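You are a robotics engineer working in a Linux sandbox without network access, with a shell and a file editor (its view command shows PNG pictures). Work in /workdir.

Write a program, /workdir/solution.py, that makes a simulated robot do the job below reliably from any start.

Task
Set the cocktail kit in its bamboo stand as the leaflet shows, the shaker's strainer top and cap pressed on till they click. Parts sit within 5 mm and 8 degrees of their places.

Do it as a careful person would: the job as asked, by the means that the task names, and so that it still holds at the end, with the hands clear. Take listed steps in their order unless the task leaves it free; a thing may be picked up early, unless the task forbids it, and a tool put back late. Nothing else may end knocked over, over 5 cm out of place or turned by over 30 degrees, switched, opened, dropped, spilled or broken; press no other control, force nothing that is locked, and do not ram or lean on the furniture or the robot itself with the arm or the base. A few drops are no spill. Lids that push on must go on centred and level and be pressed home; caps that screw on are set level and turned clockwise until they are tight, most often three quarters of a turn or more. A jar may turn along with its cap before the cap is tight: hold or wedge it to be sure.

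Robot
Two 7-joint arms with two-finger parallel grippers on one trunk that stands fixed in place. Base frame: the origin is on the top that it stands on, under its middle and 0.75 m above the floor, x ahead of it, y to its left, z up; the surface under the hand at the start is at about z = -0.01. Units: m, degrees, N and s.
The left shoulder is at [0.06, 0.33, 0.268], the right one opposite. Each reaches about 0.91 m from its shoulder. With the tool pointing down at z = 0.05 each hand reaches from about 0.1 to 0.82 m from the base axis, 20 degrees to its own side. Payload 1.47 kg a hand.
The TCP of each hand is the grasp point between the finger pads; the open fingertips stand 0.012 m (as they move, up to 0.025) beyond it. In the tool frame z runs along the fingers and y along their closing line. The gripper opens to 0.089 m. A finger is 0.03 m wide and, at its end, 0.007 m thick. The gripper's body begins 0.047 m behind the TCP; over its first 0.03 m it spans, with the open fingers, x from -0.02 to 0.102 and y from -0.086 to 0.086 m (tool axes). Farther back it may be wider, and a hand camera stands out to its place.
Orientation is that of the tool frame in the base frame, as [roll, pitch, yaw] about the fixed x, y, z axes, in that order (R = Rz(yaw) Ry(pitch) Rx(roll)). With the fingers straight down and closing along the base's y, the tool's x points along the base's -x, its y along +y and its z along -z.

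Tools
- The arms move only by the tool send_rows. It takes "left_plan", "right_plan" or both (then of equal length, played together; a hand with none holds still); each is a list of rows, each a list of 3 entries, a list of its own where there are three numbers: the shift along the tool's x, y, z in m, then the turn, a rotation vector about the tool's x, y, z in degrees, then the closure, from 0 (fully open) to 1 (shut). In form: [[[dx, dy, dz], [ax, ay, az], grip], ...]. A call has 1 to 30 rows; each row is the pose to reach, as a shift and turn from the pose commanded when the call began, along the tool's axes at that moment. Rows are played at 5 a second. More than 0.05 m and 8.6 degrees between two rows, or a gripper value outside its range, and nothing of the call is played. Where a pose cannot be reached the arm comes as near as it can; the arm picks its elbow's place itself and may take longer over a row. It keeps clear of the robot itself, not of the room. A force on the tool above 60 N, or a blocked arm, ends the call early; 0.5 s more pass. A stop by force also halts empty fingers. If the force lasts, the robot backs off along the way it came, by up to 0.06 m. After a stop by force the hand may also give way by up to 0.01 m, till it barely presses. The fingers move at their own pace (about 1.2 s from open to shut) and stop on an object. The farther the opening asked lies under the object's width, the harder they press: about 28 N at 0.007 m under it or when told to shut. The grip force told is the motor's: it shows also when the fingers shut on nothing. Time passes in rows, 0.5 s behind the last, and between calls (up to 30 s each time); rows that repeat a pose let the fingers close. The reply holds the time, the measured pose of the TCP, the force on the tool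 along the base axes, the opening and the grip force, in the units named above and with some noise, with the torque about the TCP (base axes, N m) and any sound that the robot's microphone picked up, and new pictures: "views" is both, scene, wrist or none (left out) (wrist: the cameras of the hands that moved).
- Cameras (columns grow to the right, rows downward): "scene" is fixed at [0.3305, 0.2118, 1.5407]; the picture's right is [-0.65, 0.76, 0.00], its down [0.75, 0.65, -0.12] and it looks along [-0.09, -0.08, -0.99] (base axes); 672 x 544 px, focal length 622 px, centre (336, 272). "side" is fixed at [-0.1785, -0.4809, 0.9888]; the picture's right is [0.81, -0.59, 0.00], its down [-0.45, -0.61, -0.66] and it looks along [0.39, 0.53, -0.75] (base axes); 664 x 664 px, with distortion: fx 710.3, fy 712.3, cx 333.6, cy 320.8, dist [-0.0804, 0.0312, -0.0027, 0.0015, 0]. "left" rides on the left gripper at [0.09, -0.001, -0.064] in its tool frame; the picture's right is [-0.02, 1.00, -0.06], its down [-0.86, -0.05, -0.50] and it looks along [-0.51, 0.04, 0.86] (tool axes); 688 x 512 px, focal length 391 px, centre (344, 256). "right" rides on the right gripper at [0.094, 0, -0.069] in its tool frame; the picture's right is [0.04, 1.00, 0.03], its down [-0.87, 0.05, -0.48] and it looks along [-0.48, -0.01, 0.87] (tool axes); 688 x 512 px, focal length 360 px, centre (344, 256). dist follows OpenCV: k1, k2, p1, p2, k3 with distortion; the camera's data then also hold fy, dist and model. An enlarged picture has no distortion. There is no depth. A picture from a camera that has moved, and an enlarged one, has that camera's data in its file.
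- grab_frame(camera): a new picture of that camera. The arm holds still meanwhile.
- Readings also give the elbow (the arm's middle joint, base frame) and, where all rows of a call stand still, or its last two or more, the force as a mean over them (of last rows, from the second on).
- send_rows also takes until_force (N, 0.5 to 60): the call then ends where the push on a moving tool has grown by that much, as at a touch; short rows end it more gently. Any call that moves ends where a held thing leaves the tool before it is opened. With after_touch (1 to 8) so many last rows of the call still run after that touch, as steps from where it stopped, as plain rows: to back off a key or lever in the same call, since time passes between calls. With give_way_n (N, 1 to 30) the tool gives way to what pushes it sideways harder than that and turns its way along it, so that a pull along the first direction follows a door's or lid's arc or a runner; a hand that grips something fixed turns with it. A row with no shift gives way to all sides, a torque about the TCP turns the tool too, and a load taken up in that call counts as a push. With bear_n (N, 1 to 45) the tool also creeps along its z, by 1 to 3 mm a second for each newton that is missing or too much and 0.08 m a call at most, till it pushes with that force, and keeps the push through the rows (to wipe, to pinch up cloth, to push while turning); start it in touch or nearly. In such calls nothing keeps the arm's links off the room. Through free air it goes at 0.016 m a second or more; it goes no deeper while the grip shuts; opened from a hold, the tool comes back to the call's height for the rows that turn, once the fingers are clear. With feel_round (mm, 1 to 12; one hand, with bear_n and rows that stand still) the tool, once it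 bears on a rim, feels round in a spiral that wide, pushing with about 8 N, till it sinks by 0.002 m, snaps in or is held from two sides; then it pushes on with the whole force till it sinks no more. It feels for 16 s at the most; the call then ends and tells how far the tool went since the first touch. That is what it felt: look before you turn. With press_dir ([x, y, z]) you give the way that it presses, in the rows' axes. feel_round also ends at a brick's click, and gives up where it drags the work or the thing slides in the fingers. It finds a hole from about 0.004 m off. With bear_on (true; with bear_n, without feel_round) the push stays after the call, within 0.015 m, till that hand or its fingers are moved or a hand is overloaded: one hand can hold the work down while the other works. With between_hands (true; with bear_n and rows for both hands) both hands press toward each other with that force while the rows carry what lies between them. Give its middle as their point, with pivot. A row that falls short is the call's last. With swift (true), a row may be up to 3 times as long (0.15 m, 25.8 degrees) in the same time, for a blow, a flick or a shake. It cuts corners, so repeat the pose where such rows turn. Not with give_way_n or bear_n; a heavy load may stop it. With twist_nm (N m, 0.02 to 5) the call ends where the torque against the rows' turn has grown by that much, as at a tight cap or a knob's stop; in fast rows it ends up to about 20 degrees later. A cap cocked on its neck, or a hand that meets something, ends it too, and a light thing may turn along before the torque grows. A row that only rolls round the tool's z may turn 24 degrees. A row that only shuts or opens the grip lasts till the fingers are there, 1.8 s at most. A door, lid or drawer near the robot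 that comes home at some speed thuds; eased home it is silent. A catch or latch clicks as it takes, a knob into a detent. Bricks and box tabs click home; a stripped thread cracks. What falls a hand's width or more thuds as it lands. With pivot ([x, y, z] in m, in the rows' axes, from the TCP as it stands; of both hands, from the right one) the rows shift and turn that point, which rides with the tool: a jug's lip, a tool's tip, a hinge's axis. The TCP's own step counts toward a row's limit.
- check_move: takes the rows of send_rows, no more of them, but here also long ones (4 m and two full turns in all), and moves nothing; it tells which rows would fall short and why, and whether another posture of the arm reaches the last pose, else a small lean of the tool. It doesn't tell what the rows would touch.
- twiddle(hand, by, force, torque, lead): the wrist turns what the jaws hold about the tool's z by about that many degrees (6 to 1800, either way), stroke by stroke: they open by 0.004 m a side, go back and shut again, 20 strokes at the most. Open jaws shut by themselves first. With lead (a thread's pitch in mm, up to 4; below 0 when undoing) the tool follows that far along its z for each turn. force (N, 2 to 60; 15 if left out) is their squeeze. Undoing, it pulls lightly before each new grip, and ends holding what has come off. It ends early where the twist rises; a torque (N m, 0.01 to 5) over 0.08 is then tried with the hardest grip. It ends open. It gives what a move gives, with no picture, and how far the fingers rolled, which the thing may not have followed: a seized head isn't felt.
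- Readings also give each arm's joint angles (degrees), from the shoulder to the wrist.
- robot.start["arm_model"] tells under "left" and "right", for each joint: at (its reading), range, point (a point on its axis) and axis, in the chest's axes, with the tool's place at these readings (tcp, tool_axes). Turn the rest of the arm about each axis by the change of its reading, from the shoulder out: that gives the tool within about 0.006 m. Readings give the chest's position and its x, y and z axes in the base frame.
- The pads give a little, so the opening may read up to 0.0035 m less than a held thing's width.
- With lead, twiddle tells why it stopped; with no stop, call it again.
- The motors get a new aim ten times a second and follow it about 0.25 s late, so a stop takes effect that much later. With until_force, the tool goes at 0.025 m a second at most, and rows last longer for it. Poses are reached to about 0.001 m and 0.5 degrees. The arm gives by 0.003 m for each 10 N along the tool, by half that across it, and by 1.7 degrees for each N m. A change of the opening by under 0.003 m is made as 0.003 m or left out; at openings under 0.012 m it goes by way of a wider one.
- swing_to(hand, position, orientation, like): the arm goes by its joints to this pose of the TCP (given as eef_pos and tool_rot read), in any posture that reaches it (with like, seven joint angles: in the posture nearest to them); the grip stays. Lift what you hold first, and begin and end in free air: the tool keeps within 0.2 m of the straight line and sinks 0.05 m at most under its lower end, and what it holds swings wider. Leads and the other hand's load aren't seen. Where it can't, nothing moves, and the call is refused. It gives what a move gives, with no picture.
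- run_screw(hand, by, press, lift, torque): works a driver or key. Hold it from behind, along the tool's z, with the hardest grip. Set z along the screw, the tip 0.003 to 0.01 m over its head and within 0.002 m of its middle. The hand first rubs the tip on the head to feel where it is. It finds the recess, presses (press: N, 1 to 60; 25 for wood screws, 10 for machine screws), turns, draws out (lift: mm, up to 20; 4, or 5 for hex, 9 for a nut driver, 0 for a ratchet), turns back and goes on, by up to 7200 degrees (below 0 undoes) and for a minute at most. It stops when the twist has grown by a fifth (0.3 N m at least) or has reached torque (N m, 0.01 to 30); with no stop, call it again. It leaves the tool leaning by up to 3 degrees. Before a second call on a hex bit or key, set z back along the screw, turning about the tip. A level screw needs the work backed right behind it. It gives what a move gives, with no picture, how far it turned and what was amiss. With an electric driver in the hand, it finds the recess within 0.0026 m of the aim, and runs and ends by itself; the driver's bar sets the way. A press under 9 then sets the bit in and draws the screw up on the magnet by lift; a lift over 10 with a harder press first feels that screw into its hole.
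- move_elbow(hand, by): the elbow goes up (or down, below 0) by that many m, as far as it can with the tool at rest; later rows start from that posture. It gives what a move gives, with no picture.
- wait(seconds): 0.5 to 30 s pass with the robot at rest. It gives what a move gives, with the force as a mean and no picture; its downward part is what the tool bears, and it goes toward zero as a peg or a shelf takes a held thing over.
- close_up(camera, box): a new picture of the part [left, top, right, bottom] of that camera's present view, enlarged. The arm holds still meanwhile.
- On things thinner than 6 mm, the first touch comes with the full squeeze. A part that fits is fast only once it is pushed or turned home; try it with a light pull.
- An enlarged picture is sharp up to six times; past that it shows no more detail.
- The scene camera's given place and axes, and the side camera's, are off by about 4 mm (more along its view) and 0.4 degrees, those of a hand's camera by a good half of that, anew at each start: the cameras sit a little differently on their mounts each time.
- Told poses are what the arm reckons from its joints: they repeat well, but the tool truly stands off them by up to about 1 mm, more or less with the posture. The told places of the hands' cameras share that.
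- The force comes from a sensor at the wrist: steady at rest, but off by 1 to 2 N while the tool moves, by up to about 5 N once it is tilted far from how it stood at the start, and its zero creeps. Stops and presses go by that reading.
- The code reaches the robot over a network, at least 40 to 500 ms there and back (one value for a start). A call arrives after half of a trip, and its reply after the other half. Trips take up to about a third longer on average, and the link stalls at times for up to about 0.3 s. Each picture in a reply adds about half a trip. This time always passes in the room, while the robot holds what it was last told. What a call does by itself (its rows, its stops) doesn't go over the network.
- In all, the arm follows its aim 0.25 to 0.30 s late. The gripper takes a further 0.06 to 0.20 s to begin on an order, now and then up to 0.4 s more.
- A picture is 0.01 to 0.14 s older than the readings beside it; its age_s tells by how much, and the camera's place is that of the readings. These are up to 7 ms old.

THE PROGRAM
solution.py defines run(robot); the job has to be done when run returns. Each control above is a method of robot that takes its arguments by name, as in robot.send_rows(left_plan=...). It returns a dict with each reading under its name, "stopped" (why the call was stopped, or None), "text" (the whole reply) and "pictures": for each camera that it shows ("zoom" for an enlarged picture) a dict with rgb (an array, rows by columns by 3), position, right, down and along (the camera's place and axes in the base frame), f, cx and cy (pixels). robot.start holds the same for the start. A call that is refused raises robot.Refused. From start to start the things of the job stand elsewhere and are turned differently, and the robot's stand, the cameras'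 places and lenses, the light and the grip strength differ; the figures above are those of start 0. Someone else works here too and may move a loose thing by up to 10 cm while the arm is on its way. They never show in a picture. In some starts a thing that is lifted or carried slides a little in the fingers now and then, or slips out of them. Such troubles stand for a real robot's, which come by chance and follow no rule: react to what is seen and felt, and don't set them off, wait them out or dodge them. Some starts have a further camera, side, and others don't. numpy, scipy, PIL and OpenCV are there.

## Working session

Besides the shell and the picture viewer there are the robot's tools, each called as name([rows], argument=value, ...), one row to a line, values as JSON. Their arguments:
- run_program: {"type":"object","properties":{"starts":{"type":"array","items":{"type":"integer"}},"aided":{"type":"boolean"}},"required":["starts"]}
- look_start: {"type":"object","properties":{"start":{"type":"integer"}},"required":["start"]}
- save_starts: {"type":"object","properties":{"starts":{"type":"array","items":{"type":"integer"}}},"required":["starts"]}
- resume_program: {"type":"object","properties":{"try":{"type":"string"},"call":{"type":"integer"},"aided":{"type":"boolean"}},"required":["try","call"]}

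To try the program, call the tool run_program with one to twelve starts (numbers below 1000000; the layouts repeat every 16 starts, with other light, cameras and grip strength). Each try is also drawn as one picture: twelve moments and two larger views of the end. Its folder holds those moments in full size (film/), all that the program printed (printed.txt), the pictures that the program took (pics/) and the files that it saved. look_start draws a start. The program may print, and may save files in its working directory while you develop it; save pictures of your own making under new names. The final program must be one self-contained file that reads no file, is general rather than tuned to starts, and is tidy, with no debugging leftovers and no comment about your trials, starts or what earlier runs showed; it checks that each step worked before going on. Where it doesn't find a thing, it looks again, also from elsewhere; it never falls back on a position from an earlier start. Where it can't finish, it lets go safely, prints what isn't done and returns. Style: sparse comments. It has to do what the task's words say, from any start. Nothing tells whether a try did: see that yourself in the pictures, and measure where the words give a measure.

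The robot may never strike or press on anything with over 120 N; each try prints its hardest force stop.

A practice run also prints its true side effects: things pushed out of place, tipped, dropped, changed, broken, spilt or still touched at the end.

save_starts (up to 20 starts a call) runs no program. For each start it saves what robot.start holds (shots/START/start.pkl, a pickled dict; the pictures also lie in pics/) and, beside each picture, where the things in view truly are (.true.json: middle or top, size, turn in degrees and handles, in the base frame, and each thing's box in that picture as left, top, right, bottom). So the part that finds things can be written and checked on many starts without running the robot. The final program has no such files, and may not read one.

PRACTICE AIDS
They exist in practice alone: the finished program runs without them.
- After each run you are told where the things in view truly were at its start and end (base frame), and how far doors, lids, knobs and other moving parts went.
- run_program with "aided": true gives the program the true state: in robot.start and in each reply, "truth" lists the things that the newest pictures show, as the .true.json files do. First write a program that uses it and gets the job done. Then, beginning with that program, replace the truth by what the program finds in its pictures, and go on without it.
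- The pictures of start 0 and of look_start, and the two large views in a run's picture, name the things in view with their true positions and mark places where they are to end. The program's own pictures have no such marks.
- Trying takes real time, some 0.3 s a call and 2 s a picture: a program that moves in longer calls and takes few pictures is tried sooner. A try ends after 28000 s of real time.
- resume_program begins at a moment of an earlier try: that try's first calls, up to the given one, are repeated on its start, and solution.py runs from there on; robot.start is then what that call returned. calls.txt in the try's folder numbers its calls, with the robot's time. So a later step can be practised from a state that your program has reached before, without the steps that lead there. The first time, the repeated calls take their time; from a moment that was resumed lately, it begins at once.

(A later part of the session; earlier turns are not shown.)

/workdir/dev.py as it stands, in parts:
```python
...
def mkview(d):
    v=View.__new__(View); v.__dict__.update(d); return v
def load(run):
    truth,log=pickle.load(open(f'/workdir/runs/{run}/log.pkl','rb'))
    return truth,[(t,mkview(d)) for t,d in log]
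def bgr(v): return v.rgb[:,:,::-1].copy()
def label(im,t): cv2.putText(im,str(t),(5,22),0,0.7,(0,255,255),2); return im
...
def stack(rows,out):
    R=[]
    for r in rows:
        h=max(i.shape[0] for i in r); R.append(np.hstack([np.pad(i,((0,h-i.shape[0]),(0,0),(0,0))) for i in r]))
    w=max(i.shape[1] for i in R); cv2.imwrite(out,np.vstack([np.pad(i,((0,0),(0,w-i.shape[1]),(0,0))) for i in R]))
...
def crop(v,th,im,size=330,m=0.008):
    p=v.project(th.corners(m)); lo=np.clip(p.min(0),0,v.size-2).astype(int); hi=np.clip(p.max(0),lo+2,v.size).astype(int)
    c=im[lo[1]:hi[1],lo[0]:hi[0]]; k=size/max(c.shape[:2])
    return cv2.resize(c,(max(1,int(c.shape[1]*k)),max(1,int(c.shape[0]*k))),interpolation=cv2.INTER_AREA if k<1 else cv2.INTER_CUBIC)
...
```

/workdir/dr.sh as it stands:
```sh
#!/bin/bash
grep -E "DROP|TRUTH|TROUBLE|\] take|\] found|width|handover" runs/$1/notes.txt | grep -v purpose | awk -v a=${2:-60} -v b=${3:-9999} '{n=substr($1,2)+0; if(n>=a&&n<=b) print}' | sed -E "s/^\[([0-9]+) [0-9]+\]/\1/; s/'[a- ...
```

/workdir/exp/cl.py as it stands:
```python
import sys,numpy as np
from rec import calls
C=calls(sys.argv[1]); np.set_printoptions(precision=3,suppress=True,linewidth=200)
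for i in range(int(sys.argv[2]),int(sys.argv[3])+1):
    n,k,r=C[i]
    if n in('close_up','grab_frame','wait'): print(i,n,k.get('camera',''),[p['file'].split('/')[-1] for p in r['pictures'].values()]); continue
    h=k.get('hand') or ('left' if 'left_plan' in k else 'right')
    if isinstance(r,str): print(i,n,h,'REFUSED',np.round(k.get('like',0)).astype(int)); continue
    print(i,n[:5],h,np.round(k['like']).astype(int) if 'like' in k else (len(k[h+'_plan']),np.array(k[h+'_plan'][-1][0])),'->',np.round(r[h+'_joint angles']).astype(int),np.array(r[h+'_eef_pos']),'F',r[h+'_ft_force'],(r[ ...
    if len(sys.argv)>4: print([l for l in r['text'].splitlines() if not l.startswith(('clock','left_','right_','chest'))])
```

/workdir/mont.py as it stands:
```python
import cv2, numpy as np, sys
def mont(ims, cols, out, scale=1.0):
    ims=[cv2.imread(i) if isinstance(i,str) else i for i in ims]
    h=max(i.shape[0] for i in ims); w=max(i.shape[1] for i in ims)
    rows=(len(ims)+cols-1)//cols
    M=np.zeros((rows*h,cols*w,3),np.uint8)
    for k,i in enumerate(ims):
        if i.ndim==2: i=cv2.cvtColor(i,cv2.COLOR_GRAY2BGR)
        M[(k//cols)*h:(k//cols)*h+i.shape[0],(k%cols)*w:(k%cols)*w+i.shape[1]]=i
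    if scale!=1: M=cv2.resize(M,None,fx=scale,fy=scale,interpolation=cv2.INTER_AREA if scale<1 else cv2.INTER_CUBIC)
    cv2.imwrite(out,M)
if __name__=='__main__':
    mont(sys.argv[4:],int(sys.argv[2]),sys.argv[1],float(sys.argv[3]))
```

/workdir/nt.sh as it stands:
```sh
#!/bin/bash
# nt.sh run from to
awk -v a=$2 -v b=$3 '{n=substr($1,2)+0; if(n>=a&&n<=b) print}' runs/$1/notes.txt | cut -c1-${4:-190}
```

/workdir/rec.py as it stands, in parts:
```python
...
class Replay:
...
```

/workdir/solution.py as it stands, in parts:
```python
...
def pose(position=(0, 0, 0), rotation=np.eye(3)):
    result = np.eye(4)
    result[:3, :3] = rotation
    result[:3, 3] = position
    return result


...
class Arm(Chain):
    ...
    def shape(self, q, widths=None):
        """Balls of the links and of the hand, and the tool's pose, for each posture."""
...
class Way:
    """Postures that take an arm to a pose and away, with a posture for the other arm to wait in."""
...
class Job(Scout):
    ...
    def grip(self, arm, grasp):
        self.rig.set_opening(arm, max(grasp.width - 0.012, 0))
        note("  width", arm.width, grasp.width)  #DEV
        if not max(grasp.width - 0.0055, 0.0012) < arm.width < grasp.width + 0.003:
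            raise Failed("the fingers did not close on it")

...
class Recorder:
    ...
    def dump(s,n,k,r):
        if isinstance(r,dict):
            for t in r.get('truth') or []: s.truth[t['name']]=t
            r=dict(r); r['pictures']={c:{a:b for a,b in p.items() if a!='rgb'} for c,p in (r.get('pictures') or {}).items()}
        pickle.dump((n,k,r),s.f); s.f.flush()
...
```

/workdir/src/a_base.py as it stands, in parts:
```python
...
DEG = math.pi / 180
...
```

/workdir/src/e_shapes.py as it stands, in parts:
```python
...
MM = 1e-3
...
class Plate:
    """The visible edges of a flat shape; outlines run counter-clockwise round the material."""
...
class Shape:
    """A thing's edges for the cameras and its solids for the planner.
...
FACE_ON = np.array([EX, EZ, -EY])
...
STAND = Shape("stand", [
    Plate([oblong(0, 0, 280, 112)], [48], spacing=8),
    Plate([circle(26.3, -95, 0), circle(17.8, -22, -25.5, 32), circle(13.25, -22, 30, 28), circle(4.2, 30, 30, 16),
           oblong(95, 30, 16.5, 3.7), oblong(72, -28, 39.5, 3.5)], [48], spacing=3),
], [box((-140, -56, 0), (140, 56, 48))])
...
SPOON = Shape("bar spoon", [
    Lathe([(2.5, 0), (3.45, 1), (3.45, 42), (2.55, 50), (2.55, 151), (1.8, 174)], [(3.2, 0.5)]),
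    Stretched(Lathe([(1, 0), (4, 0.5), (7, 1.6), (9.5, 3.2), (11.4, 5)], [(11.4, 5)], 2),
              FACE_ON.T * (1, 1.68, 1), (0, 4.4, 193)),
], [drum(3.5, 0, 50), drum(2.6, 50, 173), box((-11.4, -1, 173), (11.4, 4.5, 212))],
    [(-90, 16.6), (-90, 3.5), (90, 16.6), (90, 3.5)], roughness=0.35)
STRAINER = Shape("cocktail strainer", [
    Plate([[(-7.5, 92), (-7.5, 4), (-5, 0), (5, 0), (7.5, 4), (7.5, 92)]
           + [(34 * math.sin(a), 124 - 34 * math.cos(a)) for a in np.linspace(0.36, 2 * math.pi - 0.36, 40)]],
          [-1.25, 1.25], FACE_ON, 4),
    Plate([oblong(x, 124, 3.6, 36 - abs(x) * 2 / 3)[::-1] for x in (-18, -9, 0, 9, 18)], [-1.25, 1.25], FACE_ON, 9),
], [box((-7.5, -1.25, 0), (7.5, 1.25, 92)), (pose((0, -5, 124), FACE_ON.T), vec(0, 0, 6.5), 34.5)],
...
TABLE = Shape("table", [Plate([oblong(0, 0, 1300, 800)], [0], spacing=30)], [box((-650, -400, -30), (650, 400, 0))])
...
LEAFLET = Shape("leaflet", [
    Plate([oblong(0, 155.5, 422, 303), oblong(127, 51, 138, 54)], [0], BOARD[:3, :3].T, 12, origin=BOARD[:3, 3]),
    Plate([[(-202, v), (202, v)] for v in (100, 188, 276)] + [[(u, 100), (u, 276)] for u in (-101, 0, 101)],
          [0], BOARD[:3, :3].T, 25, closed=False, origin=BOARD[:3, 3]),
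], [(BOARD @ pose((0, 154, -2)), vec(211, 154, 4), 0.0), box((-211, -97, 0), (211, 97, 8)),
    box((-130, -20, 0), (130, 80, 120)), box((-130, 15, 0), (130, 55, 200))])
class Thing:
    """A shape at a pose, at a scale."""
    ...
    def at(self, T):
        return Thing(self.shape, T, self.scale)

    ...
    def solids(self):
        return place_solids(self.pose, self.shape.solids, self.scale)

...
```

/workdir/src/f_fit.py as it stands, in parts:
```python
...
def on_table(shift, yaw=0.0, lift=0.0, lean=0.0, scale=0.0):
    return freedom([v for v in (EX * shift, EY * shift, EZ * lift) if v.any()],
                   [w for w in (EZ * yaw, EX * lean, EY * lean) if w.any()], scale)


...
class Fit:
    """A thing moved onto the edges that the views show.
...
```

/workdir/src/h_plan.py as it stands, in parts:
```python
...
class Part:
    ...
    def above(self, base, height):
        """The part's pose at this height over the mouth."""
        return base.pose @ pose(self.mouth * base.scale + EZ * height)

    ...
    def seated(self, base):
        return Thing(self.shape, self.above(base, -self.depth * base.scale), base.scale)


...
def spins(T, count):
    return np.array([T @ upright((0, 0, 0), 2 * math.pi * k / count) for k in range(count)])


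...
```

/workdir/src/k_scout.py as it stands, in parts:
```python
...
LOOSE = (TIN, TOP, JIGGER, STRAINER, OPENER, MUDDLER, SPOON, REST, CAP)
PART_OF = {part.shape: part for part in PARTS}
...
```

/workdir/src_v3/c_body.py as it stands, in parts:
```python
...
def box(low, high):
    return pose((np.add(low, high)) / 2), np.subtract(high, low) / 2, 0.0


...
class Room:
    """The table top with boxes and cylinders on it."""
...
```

```bash
cd /workdir && ./dr.sh 017_start201 380 480;  ./dr.sh 017_start201 730; ./dr.sh 017_start203 190 400;  ./dr.sh 017_start203 470 780; for r in "202 446 448" "202 480 484" "202 513 518"; do ./py exp/cl.py 017_start$r | cut -c1-150; done
```

```text
393 take spoon right h107 w5.1 a45+ pad(-7,9) None w5.2/5.079
405 DROP spoon .3307 True 333.47 -189.43 137.51
428 found .74/.65+.00 335 -184 1 1 ., .74/.65+.00 335 -184 0 -1 . | TRUTH  (array( 335., -183., .), -87.0, 90)
428 take spoon left h123 w5.1 a90+ pad(0,0) None w0/5.079
438 TROUBLE spoon the fingers did not close on it
460 found .80/.70+-.05 336 -193 -1 -.9 0 , .80/.70+-.05 336 -193 -1 -.9 0  | TRUTH  (array( 336., -192., .), -84.0, 90)
460 TROUBLE spoon no hand can get at it
479 found .73/.68+.00 336 -193 -1 -1 ., .80/.72+-.05 336 -193 -1 -.9 0  | TRUTH  (array( 336., -192., .), -84.0, 90)
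479 TROUBLE spoon no hand can get at it

731 TROUBLE spoon there was no room to grip it
749 found .73/.67+.00 360 -165 -1 -1 ., .73/.66+.00 360 -165 0 1 . | TRUTH  (array( 359., -164., .), -80.0, 90)
749 handover 6.639
749 take spoon left h92 w5.1 a90+ pad(0,0) h142 w5.1 a30+ pad(0,18) w5.6/5.079 w5.6/5.079 w5.2/5.372

221 take cap right h19 w40.1 a30- pad(0,13) None w40/40.06
230 DROP cap .7643 True 329.98 31.36 231.81
249 found .80/.66+-.05 354 119 57 0 -1., .80/.66+-.05 354 119 57 0 -1. | TRUTH  (array(355., 119., 57.), 115.0, 180)
249 handover 5.887
249 take cap left h8 w40.1 a165- pad(0,12) h19 w40.1 a0+ pad(0,18) w40.3/40.06 w40.3/40.06
271 TROUBLE cap it slipped out of the fingers
292 found .86/.77+.04 567 -17 7 0 1., .78/.72+.00 567 -17 6 0 -1. | TRUTH  (array(567., -16., 7.), -152.0, 0)
292 take cap right h19 w40.1 a15- pad(0,14) None w40/40.06
338 take jigger right h92 w43.5 a0+ pad(0,18) None w42.5/43.49
348 DROP jigger .1519 False 93.9 179.87 141.24
381 found .85/.82+.00 -19 109 16 -1 ., .86/.83+-.05 -19 109 16 -1 .1 | TRUTH  (array(-19., 108., 15.), -107.0, 87)
389 TROUBLE jigger there was no room to grip it

489 found .29/.24+.00 175 -193 14 -1 ., .28/.21+.00 265 -190 13 -1 .
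489 found .75/.71+.04 220 -191 20 -1 ., .75/.71+-.05 220 -191 20 -1 -. | TRUTH  (array( 221., -191., 19.), -86.0, 90)
489 take muddler left h109 w19.8 a60+ pad(-2,14) None w19.2/19.77
521 take spoon right h106 w5.4 a45+ pad(-6,10) None w5.6/5.41
530 DROP spoon .5132 False 237.27 -246.8 114.38
551 found .36/.29+.00 237 -231 13 -1 ., .34/.29+.00 302 -232 15 -1 .
551 found .78/.72+-.05 237 -245 14 -.9 0 , .78/.72+-.05 237 -245 14 -.9 0  | TRUTH  (array( 237., -245., 12.), -85.0, 90)
551 take spoon right h114 w5.4 a75+ pad(-2,10) None w5.6/5.41
568 TROUBLE spoon found no way to its place
597 found .34/.25+.04 298 -325 39 0 1., .73/.27+.00 365 13 90 -0 1.
597 found .70/.63+.00 494 -222 -0 1 ., .68/.62+.00 494 -222 -1 -1 . | TRUTH  (array( 494., -222., -1.), 130.0, 90)
597 handover 6.005
597 take spoon right h98 w5.4 a90+ pad(0,0) h151 w5.4 a45- pad(0,18) w5.6/5.41
608 TROUBLE spoon it slipped out of the fingers
630 found .35/.23+.04 301 -317 40 0 1., .33/.20+.04 263 -335 39 0 1.
630 found .74/.69+.00 520 -249 -2 1 ., .70/.66+.00 521 -249 -2 -1 . | TRUTH  (array( 520., -249., -1.), -48.0, 90)
630 handover 6.005
630 take spoon right h98 w5.4 a90+ pad(0,0) h151 w5.4 a45- pad(0,18) w5.9/5.41 w5.9/5.41 w5.6/5.723
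683 take strainer right h72 w15.6 a45+ pad(-8,8) None w15.5/15.61
692 DROP strainer .7282 False 239.37 -329.47 117.07
713 found .40/.30+.00 289 -328 15 -1 ., .38/.28+.00 327 -366 14 -1 .
713 found .87/.83+-.05 277 -327 9 1 -.2, .87/.83+-.05 277 -327 9 1 -.2 | TRUTH  (array( 278., -327., 18.), -90.0, 102)
713 take strainer right h72 w15.6 a45+ pad(-8,8) None w15.5/15.61
722 TROUBLE strainer it slipped out of the fingers
742 found .41/.32+.00 326 -355 12 -1 ., .36/.29+.00 239 -323 13 -1 .
742 found .85/.81+-.05 274 -326 11 1 -.2, .85/.81+-.05 274 -326 11 1 -.2 | TRUTH  (array( 275., -327., 19.), -92.0, 102)
742 take strainer right h77 w15.6 a45+ pad(-8,8) None w15.5/15.61
771 take opener right h83 w39.5 a30+ pad(-7,9) None
446 send_ right (2, array([0., 0., 0.])) -> [ -20   22   41  141   17   58 -151] [ 0.267 -0.141  0.023] F [-1.2, 0.0, 1.1] 
447 send_ right (8, array([ 0.071,  0.   , -0.071])) -> [ -25    1   45  139   27   78 -155] [ 0.266 -0.141  0.123] F [-0.8, 0.7, 0.7] 
448 swing right [ -29   13   49  121   12   30 -129] -> [ -28   13   48  121   12   30 -129] [ 0.585 -0.118  0.189] F [-0.1, -0.4, 0.5] 
480 send_ right (1, array([0., 0., 0.])) -> [ 16  51  10  78 -10  52 -99] [ 0.657 -0.069  0.016] F [0.0, -0.3, 0.7] 
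481 send_ right (2, array([0., 0., 0.])) -> [ 16  51  10  78 -10  52 -99] [ 0.657 -0.069  0.016] F [0.0, 0.2, 0.4] 
482 send_ right (9, array([ 0.   ,  0.   , -0.104])) -> [  16   42   12   75   -9   64 -100] [ 0.656 -0.069  0.12 ] F [-0.1, -0.2, -0.4] 
483 send_ left (2, array([0., 0., 0.])) -> [-49 -35   0  80   0 115 -59] [0.2   0.497 0.629] F [-1.0, -0.3, -1.4] 
484 swing right [ 13   4   4 105  22  79   0] -> [ 14   4   3 104  21  79  -1] [ 0.487 -0.112  0.281] F [-0.7, 0.2, 0.7] stopped (right hand): the hel
513 send_ right (9, array([0.   , 0.   , 0.009])) -> [ -1  27  28 124 -23  34  23] [ 0.49  -0.106  0.016] F [-0.3, -0.1, 0.4] stopped in row 6 (right 
514 send_ right (1, array([0., 0., 0.])) -> [ -1  27  28 124 -23  34  23] [ 0.49  -0.106  0.016] F [-0.2, 0.0, 0.2] 
515 send_ right (2, array([0., 0., 0.])) -> [ -1  27  28 124 -23  34  23] [ 0.49  -0.106  0.016] F [-0.3, 0.1, 0.3] 
516 send_ right (9, array([ 0.   ,  0.   , -0.104])) -> [ -6  13  35 122 -10  47  14] [ 0.49  -0.105  0.12 ] F [-0.1, 0.3, -0.7] 
517 send_ left (2, array([0., 0., 0.])) -> [-50 -35   0  80   0 115 -60] [0.2   0.497 0.629] F [-0.7, -0.2, -1.1] 
518 swing right [-17 -18  44 148 106  41  21] -> [ -8   8  38 123  20  55  32] [ 0.433 -0.051  0.155] F [-0.6, 0.3, 0.8] stopped (right hand): the hel
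```

```bash
cd /workdir && for r in "203 262 271" "203 719 722" "201 434 438"; do ./py exp/cl.py 017_start$r | cut -c1-150; done; ./nt.sh 017_start203 260 271 120; ls runs/017_start203/k26* runs/017_start201/k460* runs/017_start203/k713* runs/017_start202/k59*; python3 mont.py v/a.png 1 0.45 runs/017_start201/k460* runs/017_start203/k713*  runs/017_start203/k26* runs/017_start202/k593*
```

```text
262 swing right [  -8   14   18  106   68   91 -150] -> [ -10   14   20  107   68   91 -150] [ 0.488 -0.032  0.341] F [0.6, 1.0, -0.5] 
263 wait  []
264 close_up left ['300_zoom.png']
265 close_up right ['301_zoom.png']
266 send_ right (3, array([ 0.001, -0.003,  0.07 ])) -> [  -5   11   23  114   75   81 -153] [0.461 0.031 0.323] F [0.4, 1.2, -0.6] 
267 send_ right (13, array([-0.  ,  0.  ,  0.05])) -> [  -1   13   26  114   78   75 -154] [0.447 0.077 0.312] F [0.4, 0.8, -0.5] 
268 send_ right (2, array([0., 0., 0.])) -> [  -1   13   26  114   78   75 -154] [0.447 0.077 0.311] F [0.0, 0.4, -0.6] 
269 send_ left (2, array([0., 0., 0.])) -> [-42  -5  39 147  99  95 -85] [0.44  0.103 0.306] F [-0.4, 0.4, -0.2] 
270 send_ left (6, array([-0.  ,  0.  , -0.12])) -> [-52   0  26 144  80 105 -87] [0.423 0.221 0.293] F [-0.3, 0.4, -0.1] 
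271 swing right [   5  -21   33  126   11   71 -130] -> [   2    6   26  117   65   74 -149] [0.393 0.066 0.296] F [0.5, 2.1, -0.4] stopped (right han
719 close_up right ['774_zoom.png']
720 send_ right (11, array([-0.  ,  0.  ,  0.04])) -> [ -68   63   69  128  -38   99 -136] [ 0.277 -0.327  0.032] F [0.2, -0.4, -1.0] 
721 send_ right (2, array([0., 0., 0.])) -> [ -68   63   69  128  -38   99 -136] [ 0.277 -0.327  0.032] F [0.4, -0.6, -1.0] 
722 send_ right (8, array([ 0.084, -0.003, -0.055])) -> [ -73   58   78  128  -31  105 -136] [ 0.277 -0.327  0.095] F [0.1, -0.7, -1.3] stopped in row
434 close_up left ['482_zoom.png']
435 send_ left (12, array([ 0.001, -0.   ,  0.04 ])) -> [  42   40   21   98  -19   46 -104] [ 0.353 -0.182  0.028] F [0.2, 1.3, 0.7] 
436 send_ left (9, array([0.   , 0.   , 0.009])) -> [  42   40   21   98  -19   46 -104] [ 0.354 -0.183  0.026] F [-0.5, 1.9, 2.0] stopped in row 6 (l
437 send_ left (1, array([0., 0., 0.])) -> [  42   40   21   98  -19   46 -104] [ 0.354 -0.183  0.026] F [-0.5, 1.7, 1.9] 
438 send_ left (2, array([0., 0., 0.])) -> [  42   40   21   97  -19   46 -104] [ 0.354 -0.183  0.027] F [0.3, 1.5, 3.3] 
[265 454]   in hand [0.75 0.63] [-0.03  0.49 -0.26] 2.577
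[268 461]   width 0.0403 0.04006
[271 466]     ! swing_to stopped (right hand): the held thing left the tool; the commanded pose is now the measured one 
[271 466] TROUBLE shaker cap it slipped out of the fingers
runs/017_start201/k460_054_again.jpg
runs/017_start202/k593_067_check.jpg
runs/017_start203/k265_027_cap.jpg
runs/017_start203/k713_068_again.jpg
```

View /workdir/v/a.png

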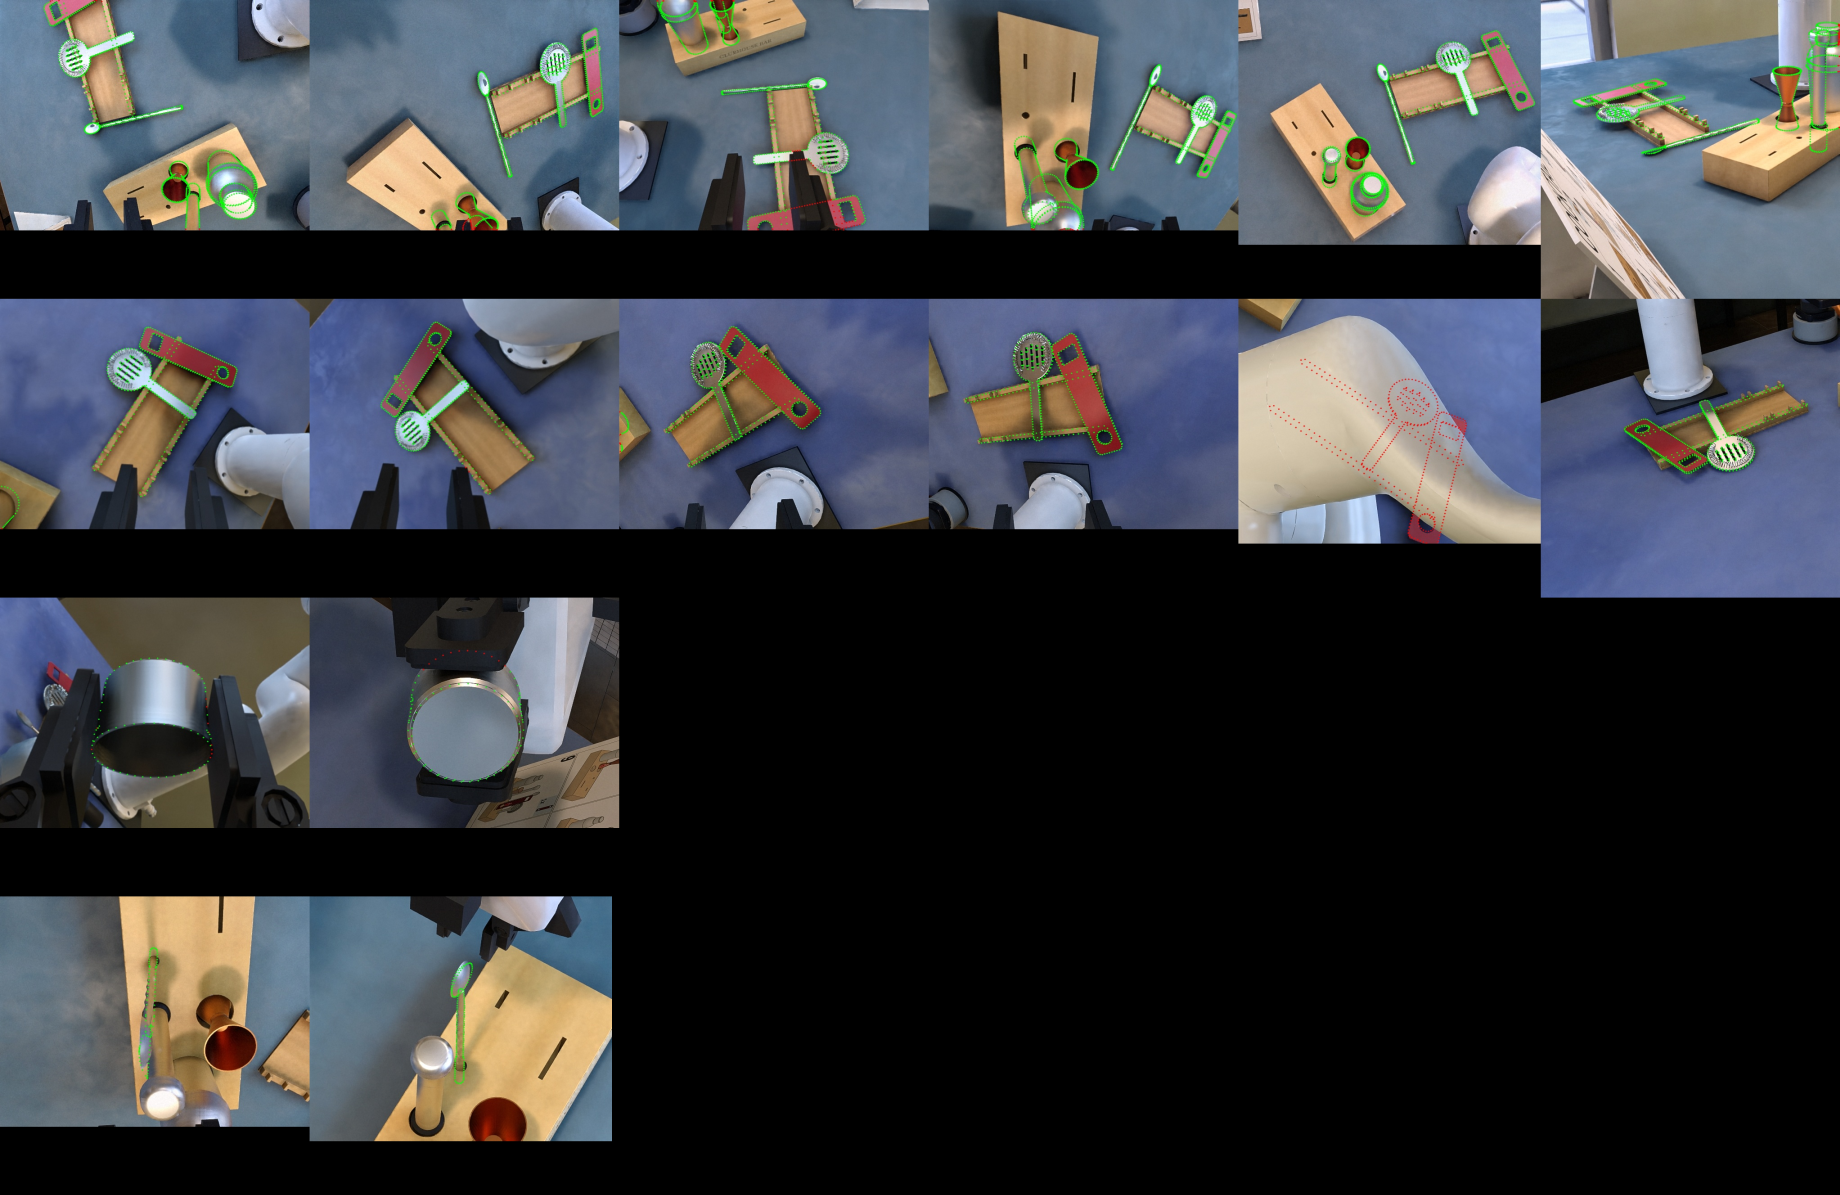

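```bash
cd /workdir
cat > exp/hook.py <<'EOF'
"""replays runs with their own code; pickles strainer confirm views and spoon check views"""
import sys,pickle,os,cv2
from rec import *
def pack(w): return {k:(cv2.imencode('.png',v)[1] if k=='rgb' else v) for k,v in w.__dict__.items() if k not in('cache','free','edgels')}
for run in sys.argv[1:]:
    G={'__name__':'sol'}; d='/tmp/rp%d'%os.getpid(); os.makedirs(d,exist_ok=True); os.chdir(d)
    exec(compile(open(f'/workdir/runs/{run}/solution.py').read(),'sol','exec'),G)
    out=[]; R=Replay(run); J=[]
    old=G['Job'].__init__
    def init(s,r): old(s,r); J.append(s)
    G['Job'].__init__=init
    def keep(tag,views,*th):
        if tag!='again' and th[0].shape.name in('bar spoon','cocktail strainer'):
            out.append(dict(i=R.i,tag=tag,who=sys._getframe(1).f_code.co_name,views=[pack(v) for v in views if v],thing=(th[0].shape.name,th[0].pose,th[0].scale),things={s.name:(t.pose.copy(),t.scale) for s,t in J[0].things.items()}))
    G['keep']=keep
    try: G['run'](R)
    except End as e: print(run,e)
    pickle.dump(out,open(f'/workdir/cases/close_{run}.pkl','wb')); print(run,len(out),flush=True)
EOF
R=$(ls runs | grep -E '^01[567]_'); A=$(echo "$R" | awk 'NR%2'); B=$(echo "$R" | awk 'NR%2==0'); time (timeout 560 ./py exp/hook.py $A > v/ha.txt 2>&1 & timeout 560 ./py exp/hook.py $B > v/hb.txt 2>&1; wait); cat v/ha.txt v/hb.txt | tail -40
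```

```text
015_start108 13
The kit is set.
016_start110 13
The kit is set.
016_start112 13
The kit is set.
016_start114 13
The shaker tin: it is not where it was.
The bar spoon: it slipped out of the fingers.
The kit is set.
015_start105 16
The shaker tin: it is not where it was.
The shaker cap: the left arm found no way.
The jigger: it slipped out of the fingers.
The jigger: it was not found.
The jigger: it was not found.
The jigger: it was not found.
The jigger: it was not found.
The jigger: it was not found.
The jigger: it was not found.
The jigger: it was not found.
The jigger: it was not found.
The jigger: it was not found.
The jigger: it was not found.
The jigger: it was not found.
Not done: jigger
015_start107 13
The kit is set.
015_start109 15
The shaker tin: it is not where it was.
The muddler: the fingers did not close on it.
The bottle opener: it is not where it was.
The kit is set.
016_start111 13
The kit is set.
016_start113 19
The shaker tin: it is not where it was.
The bar spoon: found no way to take the bar spoon to its place.
The kit is set.
016_start115 13
real	9m20.018s
user	18m20.320s
sys	0m7.191s
```

```bash
cd /workdir; (nohup ./py exp/hook.py 017_start200 017_start203 > v/ha.txt 2>&1 &) ; (nohup ./py exp/hook.py 017_start202 017_start201 > v/hb.txt 2>&1 &) ; cat >> dev.py <<'EOF'
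def closes(pat='*'):
    by={s.name:s for s in (STAND,TABLE,LEAFLET,*LOOSE)}
    for f in sorted(glob.glob(f'/workdir/cases/close_{pat}.pkl')):
        for e in pickle.load(open(f,'rb')):
            for v in e['views']: v['rgb']=cv2.imdecode(v['rgb'],1)
            e['views']=[mkview(v) for v in e['views']]; e['thing']=Thing(by[e['thing'][0]],*e['thing'][1:])
            e['things']={by[n]:Thing(by[n],p,s) for n,(p,s) in e['things'].items()}; e['run']=f[-7:-4]
            yield e
EOF
cat > /tmp/a.py <<'EOF'
from dev import *
COIL=Shape("coil",[Plate([[(r*math.sin(a),124+r*math.cos(a)) for r in (26,30)] for a in np.linspace(-1.8,1.8,60)],[7],FACE_ON,4,closed=False)],[box((-34,-11,90),(34,0,158))])
ims=[];S=[]
for e in closes():
    th=e['thing']
    if e['who']=='confirm' and th.shape is STRAINER:
        up=th.pose if th.pose[2,1]<0 else spins(th.pose,2)[1]
        f=Fit(Thing(COIL,up,th.scale),e['views'],on_table(0.1*MM),starts=1,doubt=MM)
        print(e['run'],'%.2f/%.1f'%(f.score,f.share),end=' | ')
    if e['who']=='check' and th.shape is SPOON:
        b=Thing(Shape('b',[],[box((-12,-8,172),(12,8,214))]),th.pose,th.scale)
        S+=[label(crop(v,b,bgr(v),150,0.002),e['run']) for v in e['views']]
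stack([S[i:i+12] for i in range(0,len(S),12)],'v/a.png')
EOF
./py /tmp/a.py
```

```text
104 0.87/0.8 | 104 0.94/0.5 | 105 0.90/0.8 | 105 0.93/0.2 | 106 0.91/0.7 | 106 0.90/0.5 | 107 0.96/0.9 | 107 0.85/1.0 | 108 0.93/0.9 | 108 0.00/0.0 | 109 0.85/0.7 | 109 0.88/0.2 | 110 0.94/0.8 | 110 0.95/0.2 | 111 0.94/0.8 | 111 0.96/0.5 | 112 0.94/0.8 | 112 0.91/0.1 | 113 0.93/0.7 | 113 0.00/0.0 | 114 0.93/0.8 | 114 0.00/0.0 | 115 0.95/0.8 | 115 0.00/0.0 | 
```

View /workdir/v/a.png

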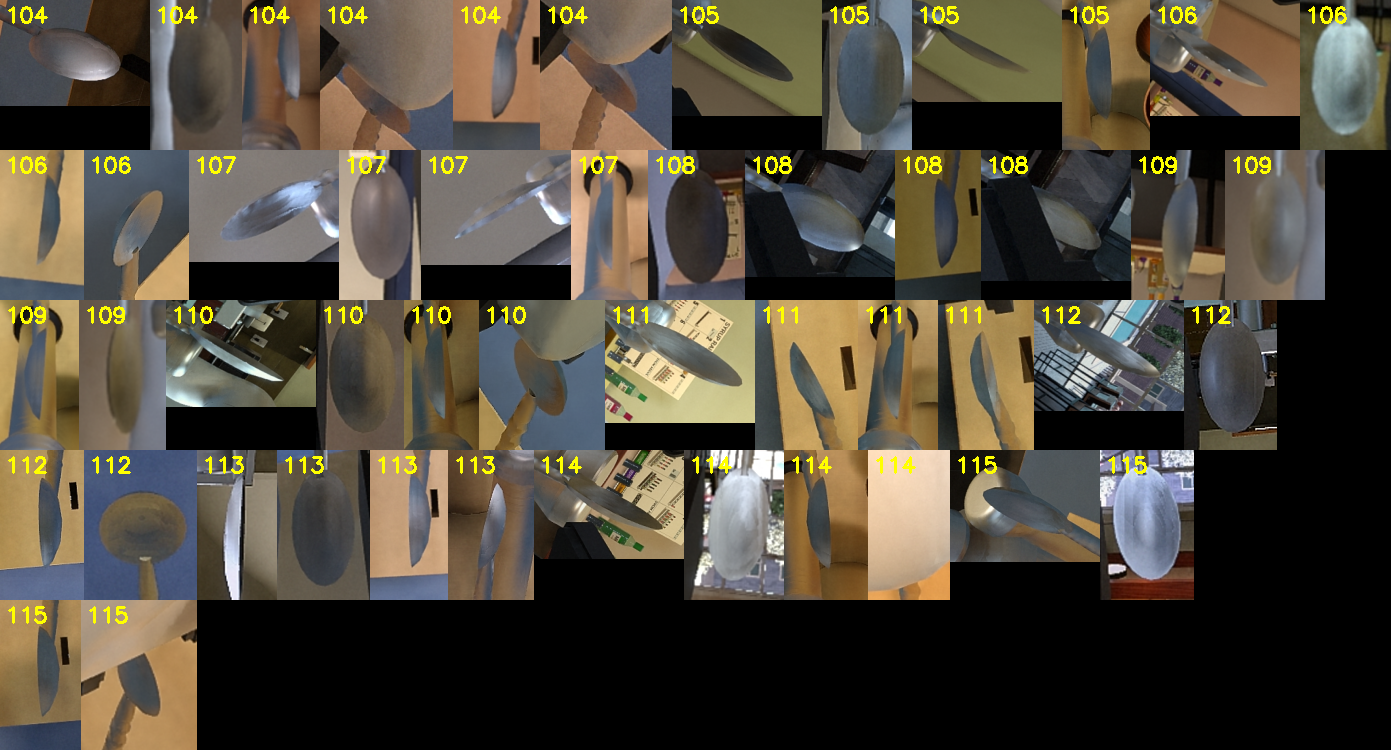

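```bash
cd /workdir && cat > exp/t16.py <<'EOF'
from dev import *
part=PART_OF[SPOON]; last=None
for e in closes(*sys.argv[1:]):
    th=e['thing']
    if e['who']=='check' and th.shape is SPOON:
        K=e['things']; room=Room(-1,[s for k,t in K.items() if k not in(TABLE,SPOON) for s in t.solids()]); seated=part.seated(K[STAND]); mouth=part.above(K[STAND],0)[:3,3]
        out=[]
        for spin in (6,2):
            F=[Fit(seated.at(T),e['views'],on_table(MM,spin*DEG,1.5*MM,1.5*DEG),mouth,room=room) for T in spins(seated.pose,2)]
            out.append(' '.join('%.2f/%.2f'%(f.score,f.trust) for f in F)+' d=%+.2f'%(F[0].trust-F[1].trust))
        print(e['run'],e['i'],'pre ' if last!=e['run'] else 'POST',' | '.join(out)); last=e['run']
EOF
./py exp/t16.py
```

```text
104 331 pre  0.71/0.57 0.69/0.55 d=+0.02 | 0.71/0.57 0.68/0.54 d=+0.03
104 343 POST 0.67/0.56 0.53/0.41 d=+0.15 | 0.67/0.55 0.53/0.40 d=+0.16
104 449 POST 0.75/0.62 0.59/0.47 d=+0.15 | 0.75/0.62 0.56/0.43 d=+0.19
105 295 pre  0.70/0.60 0.69/0.58 d=+0.02 | 0.68/0.58 0.68/0.58 d=+0.01
105 306 POST 0.73/0.63 0.55/0.44 d=+0.19 | 0.74/0.65 0.56/0.46 d=+0.19
106 234 pre  0.75/0.61 0.70/0.58 d=+0.04 | 0.73/0.59 0.68/0.57 d=+0.02
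106 247 POST 0.76/0.61 0.62/0.51 d=+0.10 | 0.76/0.61 0.54/0.41 d=+0.21
107 556 pre  0.68/0.57 0.69/0.58 d=-0.01 | 0.68/0.57 0.69/0.58 d=-0.01
107 567 POST 0.68/0.59 0.58/0.46 d=+0.13 | 0.68/0.59 0.57/0.49 d=+0.10
108 324 pre  0.77/0.68 0.77/0.68 d=-0.00 | 0.75/0.66 0.77/0.68 d=-0.02
108 335 POST 0.80/0.70 0.71/0.59 d=+0.11 | 0.80/0.70 0.70/0.58 d=+0.11
109 248 pre  0.66/0.56 0.63/0.53 d=+0.03 | 0.53/0.42 0.52/0.40 d=+0.02
109 259 POST 0.68/0.56 0.60/0.52 d=+0.05 | 0.68/0.56 0.59/0.50 d=+0.06
110 250 pre  0.76/0.64 0.70/0.60 d=+0.05 | 0.75/0.64 0.70/0.59 d=+0.04
110 263 POST 0.72/0.64 0.63/0.54 d=+0.11 | 0.73/0.65 0.63/0.54 d=+0.11
111 331 pre  0.59/0.48 0.58/0.46 d=+0.02 | 0.56/0.45 0.55/0.43 d=+0.02
111 344 POST 0.75/0.65 0.54/0.45 d=+0.20 | 0.75/0.65 0.53/0.43 d=+0.22
112 247 pre  0.72/0.63 0.68/0.58 d=+0.05 | 0.72/0.63 0.68/0.57 d=+0.06
112 260 POST 0.80/0.66 0.70/0.61 d=+0.06 | 0.79/0.66 0.68/0.58 d=+0.08
113 244 pre  0.74/0.64 0.72/0.62 d=+0.03 | 0.67/0.55 0.70/0.59 d=-0.04
113 259 POST 0.71/0.55 0.55/0.47 d=+0.09 | 0.70/0.55 0.56/0.47 d=+0.08
114 242 pre  0.70/0.60 0.68/0.57 d=+0.03 | 0.72/0.60 0.68/0.56 d=+0.04
114 256 POST 0.60/0.46 0.51/0.36 d=+0.11 | 0.60/0.46 0.45/0.29 d=+0.16
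115 312 pre  0.67/0.56 0.71/0.60 d=-0.04 | 0.67/0.55 0.71/0.60 d=-0.05
115 328 POST 0.77/0.65 0.63/0.51 d=+0.14 | 0.77/0.65 0.53/0.38 d=+0.27
```

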